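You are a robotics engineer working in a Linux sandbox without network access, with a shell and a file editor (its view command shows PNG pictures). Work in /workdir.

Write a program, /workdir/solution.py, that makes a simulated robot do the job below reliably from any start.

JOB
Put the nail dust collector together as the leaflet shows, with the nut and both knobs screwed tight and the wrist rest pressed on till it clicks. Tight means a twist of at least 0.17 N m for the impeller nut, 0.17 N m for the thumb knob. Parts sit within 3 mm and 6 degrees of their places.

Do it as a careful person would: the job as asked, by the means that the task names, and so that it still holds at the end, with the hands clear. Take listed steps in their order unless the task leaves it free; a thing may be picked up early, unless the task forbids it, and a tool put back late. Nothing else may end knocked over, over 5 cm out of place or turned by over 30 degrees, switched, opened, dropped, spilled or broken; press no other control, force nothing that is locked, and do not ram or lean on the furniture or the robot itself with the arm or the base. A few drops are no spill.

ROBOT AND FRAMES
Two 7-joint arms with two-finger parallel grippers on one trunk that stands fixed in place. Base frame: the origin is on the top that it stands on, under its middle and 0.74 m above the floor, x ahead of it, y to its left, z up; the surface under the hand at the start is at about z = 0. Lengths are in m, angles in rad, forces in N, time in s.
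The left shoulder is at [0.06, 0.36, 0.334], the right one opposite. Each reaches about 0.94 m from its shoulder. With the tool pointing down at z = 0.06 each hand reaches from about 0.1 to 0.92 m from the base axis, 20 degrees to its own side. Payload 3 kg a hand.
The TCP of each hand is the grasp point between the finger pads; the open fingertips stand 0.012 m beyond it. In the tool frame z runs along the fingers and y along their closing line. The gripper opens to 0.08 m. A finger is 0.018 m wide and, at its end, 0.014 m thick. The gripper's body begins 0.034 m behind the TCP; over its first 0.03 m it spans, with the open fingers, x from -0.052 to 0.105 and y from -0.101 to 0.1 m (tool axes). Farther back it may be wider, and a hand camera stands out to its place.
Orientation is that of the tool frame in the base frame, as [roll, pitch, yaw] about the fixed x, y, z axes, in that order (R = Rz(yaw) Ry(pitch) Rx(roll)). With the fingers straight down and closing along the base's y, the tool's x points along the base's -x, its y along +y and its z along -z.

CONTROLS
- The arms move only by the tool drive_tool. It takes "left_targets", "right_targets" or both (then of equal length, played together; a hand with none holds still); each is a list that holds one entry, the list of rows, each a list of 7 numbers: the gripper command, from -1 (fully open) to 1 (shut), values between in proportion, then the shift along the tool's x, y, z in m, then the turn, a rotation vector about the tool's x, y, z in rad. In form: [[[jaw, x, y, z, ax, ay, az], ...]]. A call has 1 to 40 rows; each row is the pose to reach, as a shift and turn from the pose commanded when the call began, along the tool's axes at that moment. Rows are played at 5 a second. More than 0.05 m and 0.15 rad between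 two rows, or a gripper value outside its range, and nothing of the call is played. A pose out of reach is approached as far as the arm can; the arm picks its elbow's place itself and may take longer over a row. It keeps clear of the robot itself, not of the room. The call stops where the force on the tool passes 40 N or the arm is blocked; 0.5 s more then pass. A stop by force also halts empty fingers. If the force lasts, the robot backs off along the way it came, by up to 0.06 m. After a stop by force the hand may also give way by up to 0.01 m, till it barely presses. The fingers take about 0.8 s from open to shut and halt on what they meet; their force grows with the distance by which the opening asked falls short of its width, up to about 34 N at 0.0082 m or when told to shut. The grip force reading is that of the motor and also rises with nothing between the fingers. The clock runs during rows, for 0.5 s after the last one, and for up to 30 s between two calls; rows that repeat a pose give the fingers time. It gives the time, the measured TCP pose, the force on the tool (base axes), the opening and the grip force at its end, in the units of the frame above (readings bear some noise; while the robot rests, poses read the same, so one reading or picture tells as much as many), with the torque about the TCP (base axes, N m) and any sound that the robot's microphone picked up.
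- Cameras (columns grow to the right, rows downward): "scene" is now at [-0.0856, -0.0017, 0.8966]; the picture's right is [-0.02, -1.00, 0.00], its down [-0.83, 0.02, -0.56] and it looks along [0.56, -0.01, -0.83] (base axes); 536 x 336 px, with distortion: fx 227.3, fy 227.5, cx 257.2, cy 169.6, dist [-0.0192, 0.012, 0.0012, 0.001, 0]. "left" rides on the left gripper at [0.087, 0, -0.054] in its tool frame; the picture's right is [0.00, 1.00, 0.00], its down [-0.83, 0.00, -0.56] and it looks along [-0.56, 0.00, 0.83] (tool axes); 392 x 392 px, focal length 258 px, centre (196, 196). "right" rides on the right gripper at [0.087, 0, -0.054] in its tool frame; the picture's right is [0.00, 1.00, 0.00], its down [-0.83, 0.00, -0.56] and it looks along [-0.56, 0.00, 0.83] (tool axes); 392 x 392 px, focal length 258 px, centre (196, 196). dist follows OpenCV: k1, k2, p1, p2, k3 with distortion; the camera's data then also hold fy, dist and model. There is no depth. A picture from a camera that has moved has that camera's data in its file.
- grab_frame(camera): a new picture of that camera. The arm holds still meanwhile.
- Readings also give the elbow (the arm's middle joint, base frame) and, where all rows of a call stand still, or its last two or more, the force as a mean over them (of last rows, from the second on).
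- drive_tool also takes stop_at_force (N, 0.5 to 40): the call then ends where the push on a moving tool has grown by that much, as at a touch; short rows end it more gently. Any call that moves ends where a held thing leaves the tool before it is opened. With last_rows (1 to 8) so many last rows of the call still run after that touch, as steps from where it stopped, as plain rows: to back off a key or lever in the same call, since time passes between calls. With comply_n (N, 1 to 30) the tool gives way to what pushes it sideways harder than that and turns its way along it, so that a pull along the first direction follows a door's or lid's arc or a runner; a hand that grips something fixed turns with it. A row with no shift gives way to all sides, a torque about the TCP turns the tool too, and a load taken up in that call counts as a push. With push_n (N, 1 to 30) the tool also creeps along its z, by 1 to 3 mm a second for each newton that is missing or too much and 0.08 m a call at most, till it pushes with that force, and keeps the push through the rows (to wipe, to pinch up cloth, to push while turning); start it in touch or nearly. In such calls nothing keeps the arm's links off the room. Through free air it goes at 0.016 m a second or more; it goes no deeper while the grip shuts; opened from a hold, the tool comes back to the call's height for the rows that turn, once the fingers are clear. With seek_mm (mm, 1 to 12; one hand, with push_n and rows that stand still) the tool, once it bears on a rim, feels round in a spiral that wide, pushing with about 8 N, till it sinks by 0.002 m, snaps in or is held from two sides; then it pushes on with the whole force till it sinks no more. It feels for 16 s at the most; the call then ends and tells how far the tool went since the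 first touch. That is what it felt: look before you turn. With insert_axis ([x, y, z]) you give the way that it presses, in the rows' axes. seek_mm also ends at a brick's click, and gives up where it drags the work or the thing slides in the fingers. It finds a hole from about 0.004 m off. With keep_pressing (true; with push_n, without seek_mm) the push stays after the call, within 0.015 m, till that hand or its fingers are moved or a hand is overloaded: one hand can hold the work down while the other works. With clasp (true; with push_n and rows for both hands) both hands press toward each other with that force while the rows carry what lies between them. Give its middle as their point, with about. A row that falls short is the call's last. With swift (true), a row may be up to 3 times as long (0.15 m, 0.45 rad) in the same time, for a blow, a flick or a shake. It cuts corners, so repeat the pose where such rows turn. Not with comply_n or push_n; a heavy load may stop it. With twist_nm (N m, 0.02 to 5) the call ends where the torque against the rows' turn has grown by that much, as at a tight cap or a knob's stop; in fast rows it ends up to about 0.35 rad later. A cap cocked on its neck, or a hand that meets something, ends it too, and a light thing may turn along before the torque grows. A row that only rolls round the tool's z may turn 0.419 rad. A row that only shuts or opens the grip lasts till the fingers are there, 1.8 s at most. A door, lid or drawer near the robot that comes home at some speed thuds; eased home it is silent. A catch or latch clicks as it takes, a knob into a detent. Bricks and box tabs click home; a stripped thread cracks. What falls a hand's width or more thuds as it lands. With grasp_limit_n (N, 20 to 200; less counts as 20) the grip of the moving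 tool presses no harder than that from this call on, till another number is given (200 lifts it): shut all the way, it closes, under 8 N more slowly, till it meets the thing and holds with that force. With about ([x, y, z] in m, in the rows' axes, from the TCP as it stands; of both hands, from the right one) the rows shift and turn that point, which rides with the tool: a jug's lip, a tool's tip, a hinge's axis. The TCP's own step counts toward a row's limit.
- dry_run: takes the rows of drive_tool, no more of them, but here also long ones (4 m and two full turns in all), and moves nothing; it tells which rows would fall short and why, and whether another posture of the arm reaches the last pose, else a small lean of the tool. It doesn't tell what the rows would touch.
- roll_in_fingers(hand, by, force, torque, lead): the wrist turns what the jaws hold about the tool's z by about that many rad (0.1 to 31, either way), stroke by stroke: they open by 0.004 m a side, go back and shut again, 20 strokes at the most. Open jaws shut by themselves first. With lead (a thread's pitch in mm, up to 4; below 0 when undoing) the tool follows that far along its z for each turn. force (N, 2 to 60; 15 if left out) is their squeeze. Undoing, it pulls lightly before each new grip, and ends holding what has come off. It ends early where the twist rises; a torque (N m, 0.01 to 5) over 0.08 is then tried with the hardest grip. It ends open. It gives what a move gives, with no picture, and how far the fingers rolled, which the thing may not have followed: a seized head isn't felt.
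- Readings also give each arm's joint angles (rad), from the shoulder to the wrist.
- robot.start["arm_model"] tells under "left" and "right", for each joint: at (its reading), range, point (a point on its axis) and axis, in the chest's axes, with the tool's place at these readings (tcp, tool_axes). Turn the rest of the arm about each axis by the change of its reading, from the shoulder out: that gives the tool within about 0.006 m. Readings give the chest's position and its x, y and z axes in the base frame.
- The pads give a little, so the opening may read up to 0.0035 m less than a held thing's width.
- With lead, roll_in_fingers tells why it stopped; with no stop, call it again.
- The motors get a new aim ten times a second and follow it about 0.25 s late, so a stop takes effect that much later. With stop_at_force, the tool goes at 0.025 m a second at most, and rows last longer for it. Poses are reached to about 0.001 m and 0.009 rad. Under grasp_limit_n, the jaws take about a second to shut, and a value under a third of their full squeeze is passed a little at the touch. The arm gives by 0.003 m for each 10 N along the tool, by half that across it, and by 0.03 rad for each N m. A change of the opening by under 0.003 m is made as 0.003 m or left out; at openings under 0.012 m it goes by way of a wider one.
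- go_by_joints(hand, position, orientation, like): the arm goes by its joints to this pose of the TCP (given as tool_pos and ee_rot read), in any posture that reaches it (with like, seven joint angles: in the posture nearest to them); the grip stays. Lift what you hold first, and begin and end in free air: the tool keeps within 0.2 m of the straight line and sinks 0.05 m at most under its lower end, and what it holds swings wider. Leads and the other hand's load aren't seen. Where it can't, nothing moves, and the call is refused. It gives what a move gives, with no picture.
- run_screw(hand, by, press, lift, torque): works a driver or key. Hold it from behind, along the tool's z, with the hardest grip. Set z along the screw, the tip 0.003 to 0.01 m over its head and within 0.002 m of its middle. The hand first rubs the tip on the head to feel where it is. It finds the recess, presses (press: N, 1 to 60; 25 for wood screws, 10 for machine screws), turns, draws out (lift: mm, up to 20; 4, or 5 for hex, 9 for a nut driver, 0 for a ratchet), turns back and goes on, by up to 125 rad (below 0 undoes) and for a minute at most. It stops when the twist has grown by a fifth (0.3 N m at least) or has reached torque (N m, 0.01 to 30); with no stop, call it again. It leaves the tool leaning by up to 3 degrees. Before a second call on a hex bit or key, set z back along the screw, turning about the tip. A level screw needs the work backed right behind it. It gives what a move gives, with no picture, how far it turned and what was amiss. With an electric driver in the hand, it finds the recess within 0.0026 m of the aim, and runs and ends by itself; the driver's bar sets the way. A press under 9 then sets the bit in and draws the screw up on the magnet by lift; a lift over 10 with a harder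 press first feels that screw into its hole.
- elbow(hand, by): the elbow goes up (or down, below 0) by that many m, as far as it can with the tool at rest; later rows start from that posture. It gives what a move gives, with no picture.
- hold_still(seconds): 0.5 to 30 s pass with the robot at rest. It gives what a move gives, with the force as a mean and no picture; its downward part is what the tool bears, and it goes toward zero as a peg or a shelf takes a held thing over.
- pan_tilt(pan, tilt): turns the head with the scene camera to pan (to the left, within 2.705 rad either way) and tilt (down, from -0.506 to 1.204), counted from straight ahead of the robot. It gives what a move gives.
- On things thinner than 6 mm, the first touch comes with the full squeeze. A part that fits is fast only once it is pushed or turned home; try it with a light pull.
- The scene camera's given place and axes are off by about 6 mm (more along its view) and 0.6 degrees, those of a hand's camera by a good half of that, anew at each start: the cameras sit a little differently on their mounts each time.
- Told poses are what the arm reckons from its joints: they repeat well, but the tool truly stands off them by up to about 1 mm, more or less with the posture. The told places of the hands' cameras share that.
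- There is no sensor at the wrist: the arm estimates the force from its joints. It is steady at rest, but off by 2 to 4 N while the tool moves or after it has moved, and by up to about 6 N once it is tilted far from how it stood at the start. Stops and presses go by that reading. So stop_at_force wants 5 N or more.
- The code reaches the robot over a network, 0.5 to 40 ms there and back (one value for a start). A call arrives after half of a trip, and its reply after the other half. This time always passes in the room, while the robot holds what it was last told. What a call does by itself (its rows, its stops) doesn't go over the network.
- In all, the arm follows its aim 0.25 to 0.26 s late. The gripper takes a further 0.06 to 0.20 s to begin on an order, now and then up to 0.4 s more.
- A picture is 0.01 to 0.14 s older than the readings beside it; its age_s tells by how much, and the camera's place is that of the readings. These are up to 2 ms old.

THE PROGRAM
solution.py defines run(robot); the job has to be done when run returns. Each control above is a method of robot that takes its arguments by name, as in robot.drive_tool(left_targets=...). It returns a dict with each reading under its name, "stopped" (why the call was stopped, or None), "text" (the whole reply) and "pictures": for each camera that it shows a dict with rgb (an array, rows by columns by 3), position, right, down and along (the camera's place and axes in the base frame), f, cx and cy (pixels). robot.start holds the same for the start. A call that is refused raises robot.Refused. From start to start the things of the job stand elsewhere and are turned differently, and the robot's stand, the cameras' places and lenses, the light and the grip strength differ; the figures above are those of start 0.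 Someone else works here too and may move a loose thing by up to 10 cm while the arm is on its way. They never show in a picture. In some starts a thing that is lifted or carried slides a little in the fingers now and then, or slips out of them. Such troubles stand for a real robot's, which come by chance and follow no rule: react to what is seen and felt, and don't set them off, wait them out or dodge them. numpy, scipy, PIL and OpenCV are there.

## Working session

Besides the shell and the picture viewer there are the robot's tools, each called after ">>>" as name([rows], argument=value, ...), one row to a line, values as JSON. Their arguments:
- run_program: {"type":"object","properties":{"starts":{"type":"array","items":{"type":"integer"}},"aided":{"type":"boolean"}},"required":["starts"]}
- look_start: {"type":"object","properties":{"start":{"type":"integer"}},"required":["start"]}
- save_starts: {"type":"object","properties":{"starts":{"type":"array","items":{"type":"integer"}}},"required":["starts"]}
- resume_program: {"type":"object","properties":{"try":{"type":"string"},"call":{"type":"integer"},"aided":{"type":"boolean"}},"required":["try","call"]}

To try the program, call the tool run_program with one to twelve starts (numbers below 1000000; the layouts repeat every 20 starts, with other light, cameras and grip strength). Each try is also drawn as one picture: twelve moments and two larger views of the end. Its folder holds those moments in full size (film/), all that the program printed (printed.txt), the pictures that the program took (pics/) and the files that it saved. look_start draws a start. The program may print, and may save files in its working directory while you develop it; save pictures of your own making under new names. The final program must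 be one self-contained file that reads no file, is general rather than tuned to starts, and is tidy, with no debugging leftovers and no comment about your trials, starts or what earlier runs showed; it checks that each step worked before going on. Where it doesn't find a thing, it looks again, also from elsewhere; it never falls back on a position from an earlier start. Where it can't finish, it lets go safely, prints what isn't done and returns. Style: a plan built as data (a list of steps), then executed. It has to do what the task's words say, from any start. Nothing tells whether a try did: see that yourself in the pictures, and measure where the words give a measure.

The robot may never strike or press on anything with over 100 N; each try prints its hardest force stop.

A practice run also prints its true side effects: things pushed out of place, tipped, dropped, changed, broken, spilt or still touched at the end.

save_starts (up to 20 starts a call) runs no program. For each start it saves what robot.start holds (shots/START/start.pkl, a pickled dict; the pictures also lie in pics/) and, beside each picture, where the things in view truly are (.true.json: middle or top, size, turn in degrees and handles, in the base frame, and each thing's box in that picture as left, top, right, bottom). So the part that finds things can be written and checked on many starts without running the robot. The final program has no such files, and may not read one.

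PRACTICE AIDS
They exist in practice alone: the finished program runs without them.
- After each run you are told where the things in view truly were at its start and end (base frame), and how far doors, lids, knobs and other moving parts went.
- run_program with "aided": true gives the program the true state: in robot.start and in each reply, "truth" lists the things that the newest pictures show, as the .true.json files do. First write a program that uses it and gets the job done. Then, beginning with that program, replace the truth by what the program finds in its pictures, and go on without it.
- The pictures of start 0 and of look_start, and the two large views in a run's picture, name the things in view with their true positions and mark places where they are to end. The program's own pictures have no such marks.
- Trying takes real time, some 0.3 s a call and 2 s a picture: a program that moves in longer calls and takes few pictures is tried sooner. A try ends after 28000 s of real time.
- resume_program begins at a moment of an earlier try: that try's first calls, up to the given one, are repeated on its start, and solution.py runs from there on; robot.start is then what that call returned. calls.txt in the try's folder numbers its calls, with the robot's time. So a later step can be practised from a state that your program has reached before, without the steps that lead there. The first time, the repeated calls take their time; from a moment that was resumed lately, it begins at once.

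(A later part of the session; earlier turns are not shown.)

View /workdir/pics/m0.png

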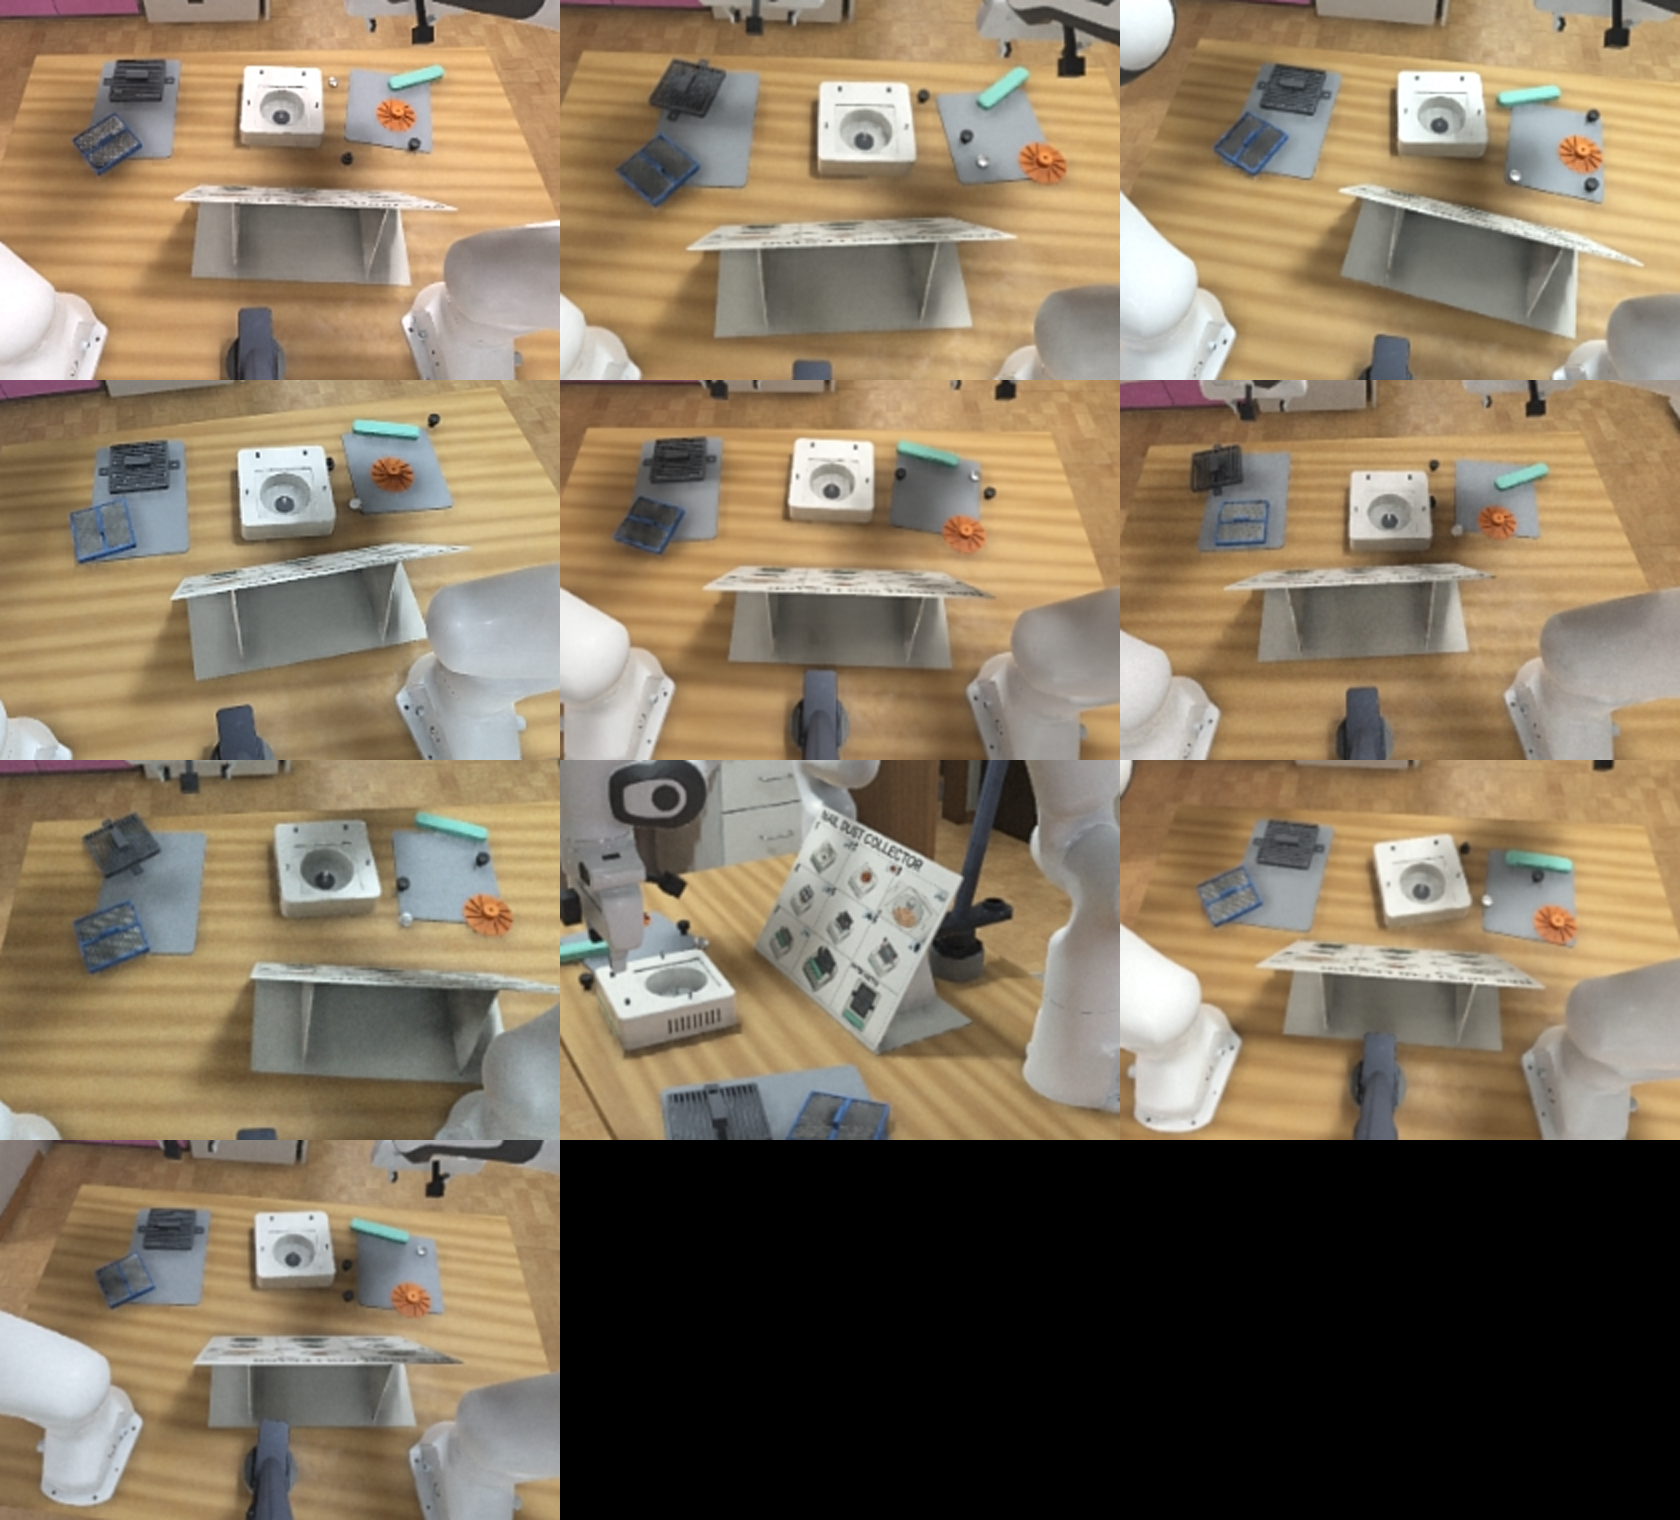

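View /workdir/pics/m1.png

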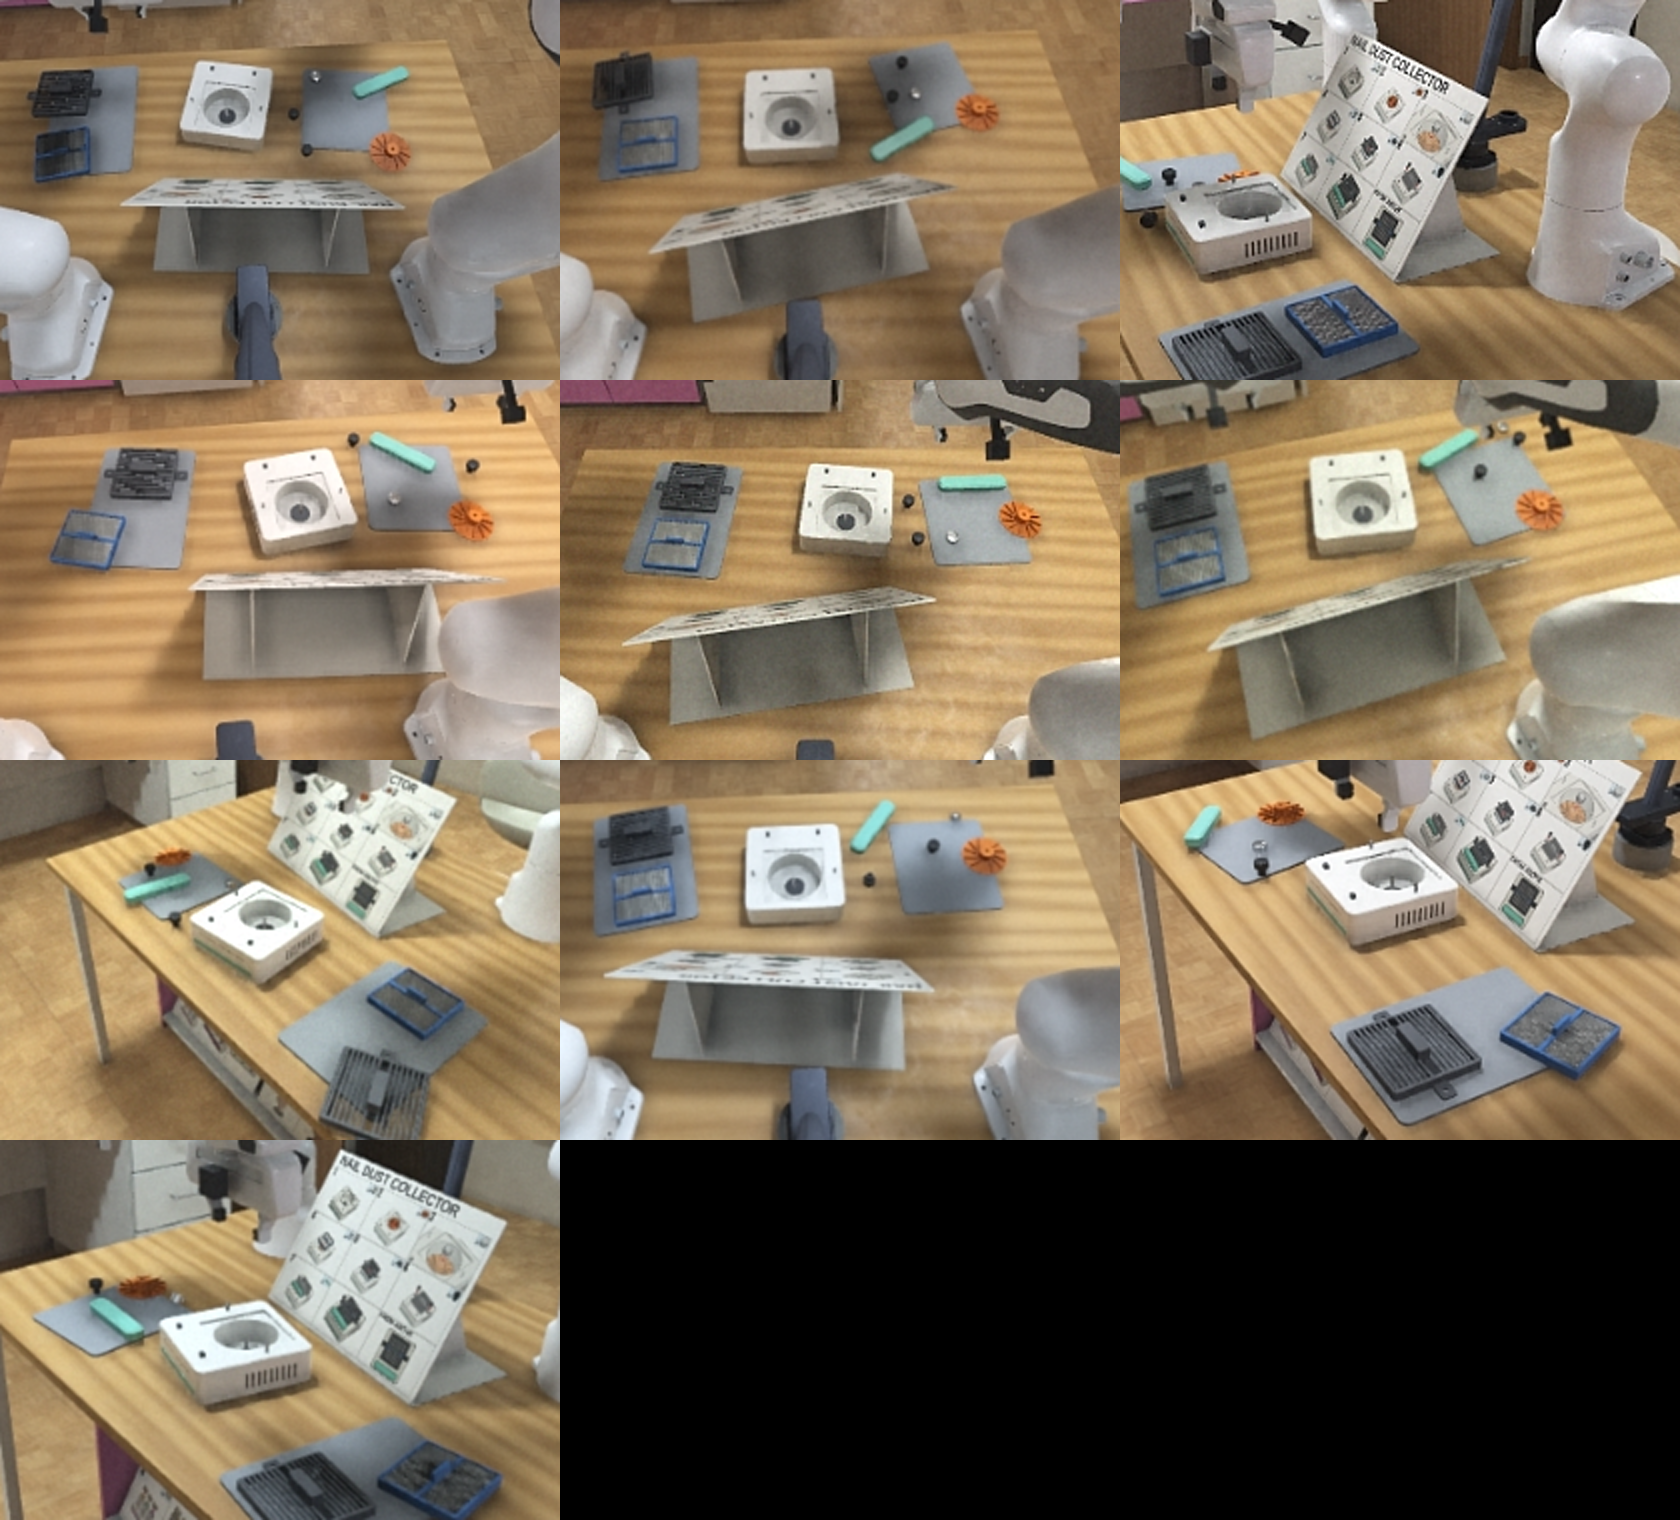

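```bash
mkdir -p /workdir/dev && cd /workdir && cat > solution.py <<'EOF'
import numpy as np
from scipy.spatial.transform import Rotation as Rot
CAM_P=np.array([0.087,0,-0.054])
CAM_R=np.array([[0,1,0],[-0.8268,0,-0.5625],[-0.5625,0,0.8268]]).T
def cam_pose(eye,at,down):
    eye=np.array(eye,float); a=np.array(at)-eye; a/=np.linalg.norm(a)
    d=np.array(down,float); d-=a*(d@a); d/=np.linalg.norm(d)
    Rc=np.column_stack([np.cross(d,a),d,a])
    R=Rot.from_matrix(Rc@CAM_R.T).as_matrix()
    return eye-R@CAM_P,R
def run(robot):
    def look(hand,eye,at,down):
        p,R=cam_pose(eye,at,down)
        try:
            r=robot.go_by_joints(hand=hand,position=list(p),orientation=list(Rot.from_matrix(R).as_euler('xyz')))
            print(r['text'])
            r=robot.grab_frame(camera=hand)
            print(r['text'])
        except robot.Refused as e:
            print('refused',e)
    r=robot.drive_tool(left_targets=[[[-1,0.02*i,0.04*i,0,0,0,0] for i in range(1,8)]])
    print(r['text'], r.keys(), r['pictures'].keys())
    look('right',(0.58,-0.115,0.30),(0.28,-0.096,0.14),(0,0,1))
    for dy in (-0.11,0,0.11):
        look('right',(0.43,-0.105+dy,0.30),(0.255,-0.096+dy,0.19),(0,0,1))
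    for dy in (0.11,0,-0.11):
        look('right',(0.46,-0.105+dy,0.23),(0.29,-0.096+dy,0.09),(0,0,1))
    look('right',(0.535,-0.077,0.30),(0.535,-0.077,0.0),(-1,0,0))
EOF
```

```text
(no output)
```

>>> run_program(starts=[0], aided=true)

```text
start 0: the program ran to its end; ended at 18 s after 17 calls; force stops 0; side effects: none; picture: runs/003_start0/film.png
truly, at the start (base frame, m): collector housing middle [0.535, -0.077, 0.038], turned 86.0 degrees; fan impeller middle [0.518, -0.349, 0.016], turned -97.0 degrees; pleated filter middle [0.454, 0.323, 0.021], turned -50.0 degrees; top grille middle [0.637, 0.274, 0.021], turned 89.0 degrees; impeller nut middle [0.62, -0.211, 0.008], turned -149.0 degrees; thumb knob middle [0.401, -0.216, 0.014], turned -3.0 degrees; thumb knob middle [0.427, -0.367, 0.02], turned -9.0 degrees; wrist rest middle [0.621, -0.418, 0.017], turned -73.0 degrees; impeller board middle [0.541, -0.337, 0.003], turned 78.0 degrees; dust collector leaflet middle [0.238, -0.096, 0.133], turned 86.0 degrees; filter board middle [0.564, 0.275, 0.003], turned 89.0 degrees
truly, at the end (base frame, m): collector housing middle [0.535, -0.077, 0.038], turned 86.0 degrees; fan impeller middle [0.518, -0.349, 0.016], turned -97.0 degrees; pleated filter middle [0.454, 0.323, 0.021], turned -50.0 degrees; top grille middle [0.637, 0.274, 0.021], turned 89.0 degrees; impeller nut middle [0.62, -0.211, 0.008], turned -149.0 degrees; thumb knob middle [0.401, -0.216, 0.014], turned -3.0 degrees; thumb knob middle [0.427, -0.367, 0.02], turned -9.0 degrees; dust collector leaflet middle [0.238, -0.096, 0.133], turned 86.0 degrees; impeller board middle [0.541, -0.337, 0.003], turned 78.0 degrees; filter board middle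 [0.564, 0.275, 0.003], turned 89.0 degrees
 [0.944, 0.075, -0.126, 2.311, 0.278, 0.965, -2.454]
right_elbow: [0.1301, -0.2809, 0.6431]
chest position: [-0.0001, -0.0002, 0.3341]
chest axes: [[1.0, 0.0, 0.0], [0.0, 1.0, 0.0], [0.0, 0.0, 1.0]]
head pan, tilt: [-0.023, 0.976]
taken
t: 14.3
left_tool_pos: [0.4342, 0.3636, 0.3445]
left_ee_rot: [3.141, 0.0, 3.142]
left_ft_force: [-0.1, 1.2, 0.4]
left_moment: [-0.32, 0.05, -0.01]
left_gripper_width: 0.0799
left_grip_force: 0.1
left_joint angles: [0.194, -0.56, -0.187, 2.576, -0.11, 1.121, 0.084]
left_elbow: [-0.0338, 0.394, 0.6452]
right_tool_pos: [0.3614, -0.0997, 0.2023]
right_ee_rot: [3.14, 0.288, -0.053]
right_ft_force: [1.7, 0.8, -0.9]
right_moment: [-0.1, 0.16, -0.06]
right_gripper_width: 0.0799
right_grip_force: 0.1
right_joint angles: [0.84, -0.124, -0.194, 2.548, 0.197, 0.948, -2.573]
right_elbow: [0.099, -0.34, 0.6579]
chest position: [-0.0001, -0.0002, 0.3341]
chest axes: [[1.0, 0.0, 0.0], [0.0, 1.0, 0.0], [0.0, 0.0, 1.0]]
head pan, tilt: [-0.023, 0.976]
taken
t: 15.3
left_tool_pos: [0.4343, 0.363, 0.3445]
left_ee_rot: [3.141, 0.0, 3.14]
left_ft_force: [-0.8, 0.6, 0.5]
left_moment: [-0.24, -0.01, -0.08]
left_gripper_width: 0.0799
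left_grip_force: 0.0
left_joint angles: [0.195, -0.559, -0.185, 2.576, -0.108, 1.121, 0.084]
left_elbow: [-0.0338, 0.394, 0.6452]
right_tool_pos: [0.3619, -0.2099, 0.203]
right_ee_rot: [-3.138, 0.286, -0.052]
right_ft_force: [0.7, 1.5, 0.1]
right_moment: [-0.11, 0.07, 0.12]
right_gripper_width: 0.0799
right_grip_force: 0.1
right_joint angles: [0.696, -0.3, -0.3, 2.714, 0.054, 0.969, -2.705]
right_elbow: [0.0618, -0.3899, 0.6591]
chest position: [-0.0001, -0.0002, 0.3341]
chest axes: [[1.0, -0.0001, 0.0], [0.0001, 1.0, 0.0], [0.0, 0.0, 1.0]]
head pan, tilt: [-0.023, 0.976]
taken
t: 17.8
left_tool_pos: [0.4343, 0.3634, 0.3444]
left_ee_rot: [3.141, 0.0, 3.142]
left_ft_force: [-0.7, 0.7, 0.4]
left_moment: [-0.24, 0.0, -0.05]
left_gripper_width: 0.0799
left_grip_force: 0.1
left_joint angles: [0.194, -0.56, -0.185, 2.576, -0.108, 1.121, 0.084]
left_elbow: [-0.0338, 0.394, 0.6452]
right_tool_pos: [0.4936, -0.077, 0.2066]
right_ee_rot: [3.139, -0.597, 0.0]
right_ft_force: [0.8, 0.4, 0.1]
right_moment: [0.35, -0.24, 0.11]
right_gripper_width: 0.0799
right_grip_force: 0.0
right_joint angles: [0.55, 0.024, -0.01, 2.494, -1.264, 0.309, -1.433]
right_elbow: [0.1368, -0.314, 0.6481]
chest position: [-0.0001, -0.0002, 0.3341]
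chest axes: [[1.0, 0.0001, 0.0], [-0.0001, 1.0, 0.0], [0.0, 0.0, 1.0]]
head pan, tilt: [-0.023, 0.976]
taken
```

```bash
cd /workdir && ls -R runs/003_start0 && head -30 runs/003_start0/printed.txt && cat runs/003_start0/calls.txt && cat > dev/mont.py <<'EOF'
import sys,cv2,numpy as np
def mont(files,out,cols=3,scale=1.0):
    ims=[cv2.imread(f) if isinstance(f,str) else f for f in files]
    ims=[cv2.resize(i,None,fx=scale,fy=scale,interpolation=cv2.INTER_CUBIC if scale>1 else cv2.INTER_AREA) for i in ims]
    for i,f in zip(ims,files):
        if isinstance(f,str): cv2.putText(i,f.split('/')[-1][:-4],(3,13),0,0.45,(0,255,255),1)
    h=max(i.shape[0] for i in ims); w=max(i.shape[1] for i in ims)
    rows=(len(ims)+cols-1)//cols
    M=np.zeros((rows*h,cols*w,3),np.uint8)
    for k,i in enumerate(ims): M[k//cols*h:k//cols*h+i.shape[0],k%cols*w:k%cols*w+i.shape[1]]=i
    cv2.imwrite(out,M)
if __name__=='__main__':
    mont(sys.argv[4:],sys.argv[1],int(sys.argv[2]),float(sys.argv[3]))
EOF
```

```text
runs/003_start0:
calls.txt
film
film.png
pics
printed.txt
solution.py

runs/003_start0/film:
00_0s.png
01_0s.png
02_6s.png
03_6s.png
04_6s.png
05_12s.png
06_12s.png
07_18s.png
08_18s.png
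09_18s.png
10_18s.png
11_18s.png

runs/003_start0/pics:
000_left.json
000_left.png
000_right.json
000_right.png
000_scene.json
000_scene.png
004_right.json
004_right.png
006_right.json
006_right.png
008_right.json
008_right.png
010_right.json
010_right.png
013_right.json
013_right.png
015_right.json
015_right.png
017_right.json
017_right.png
020_right.json
020_right.png
t: 1.9
left_tool_pos: [0.4335, 0.3636, 0.3439]
left_ee_rot: [-3.138, 0.001, 3.14]
left_ft_force: [0.6, -1.0, 0.1]
left_moment: [-0.05, 0.05, -0.05]
left_gripper_width: 0.0799
left_grip_force: 0.1
left_joint angles: [0.195, -0.564, -0.188, 2.58, -0.106, 1.117, 0.08]
left_elbow: [-0.035, 0.395, 0.6441]
right_tool_pos: [0.48, -0.2586, 0.3381]
right_ee_rot: [3.142, 0.0, -3.14]
right_ft_force: [-0.1, 0.6, 0.1]
right_moment: [-0.04, 0.06, 0.12]
right_gripper_width: 0.0799
right_grip_force: 0.1
right_joint angles: [0.101, -0.356, 0.127, 2.429, 0.051, 1.066, 0.195]
right_elbow: [0.0261, -0.3532, 0.6589]
left joints allow a turn about the tool's z of: [4.538, -2.967]
chest position: [-0.0001, -0.0002, 0.3341]
chest axes: [[1.0, 0.0001, 0.0], [-0.0001, 1.0, 0.0], [0.0, 0.0, 1.0]]
head pan, tilt: [-0.023, 0.976] dict_keys(['stopped', 'text', 't', 'left_tool_pos', 'left_ee_rot', 'left_ft_force', 'left_moment', 'left_gripper_width', 'left_grip_force', 'left_joint angles', 'left_elbow', 'right_tool_pos', 'right_ee_rot', 'right_ft_force', 'right_moment', 'right_gripper_width', 'right_grip_force', 'right_joint angles', 'right_elbow', "left joints allow a turn about the tool's z of", 'chest position', 'chest axes', 'head pan, tilt', 'truth', 'pictures']) dict_keys([])
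t: 6.5
left_tool_pos: [0.4343, 0.3636, 0.3445]
left_ee_rot: [3.141, 0.0, 3.142]
left_ft_force: [0.6, -0.9, 0.7]
left_moment: [-0.06, 0.1, -0.08]
left_gripper_width: 0.0799
left_grip_force: 0.1
left_joint angles: [0.195, -0.56, -0.187, 2.576, -0.11, 1.121, 0.084]
left_elbow: [-0.0338, 0.394, 0.6452]
1 1.9 s drive_tool
2 6.5 s go_by_joints
3 6.5 s grab_frame
4 8.3 s go_by_joints
5 8.3 s grab_frame
6 9.3 s go_by_joints
7 9.3 s grab_frame
8 11.1 s go_by_joints
9 11.2 s grab_frame
10 12.4 s go_by_joints
11 12.4 s grab_frame
12 14.3 s go_by_joints
13 14.3 s grab_frame
14 15.3 s go_by_joints
15 15.3 s grab_frame
16 17.8 s go_by_joints
17 17.8 s grab_frame
```

```bash
cd /workdir && P=runs/003_start0/pics; python3 dev/mont.py pics/a.png 2 2.2 $P/004_right.png $P/006_right.png $P/008_right.png $P/010_right.png; python3 dev/mont.py pics/b.png 2 2.2 $P/013_right.png $P/015_right.png $P/017_right.png $P/020_right.png
```

```text
(no output)
```

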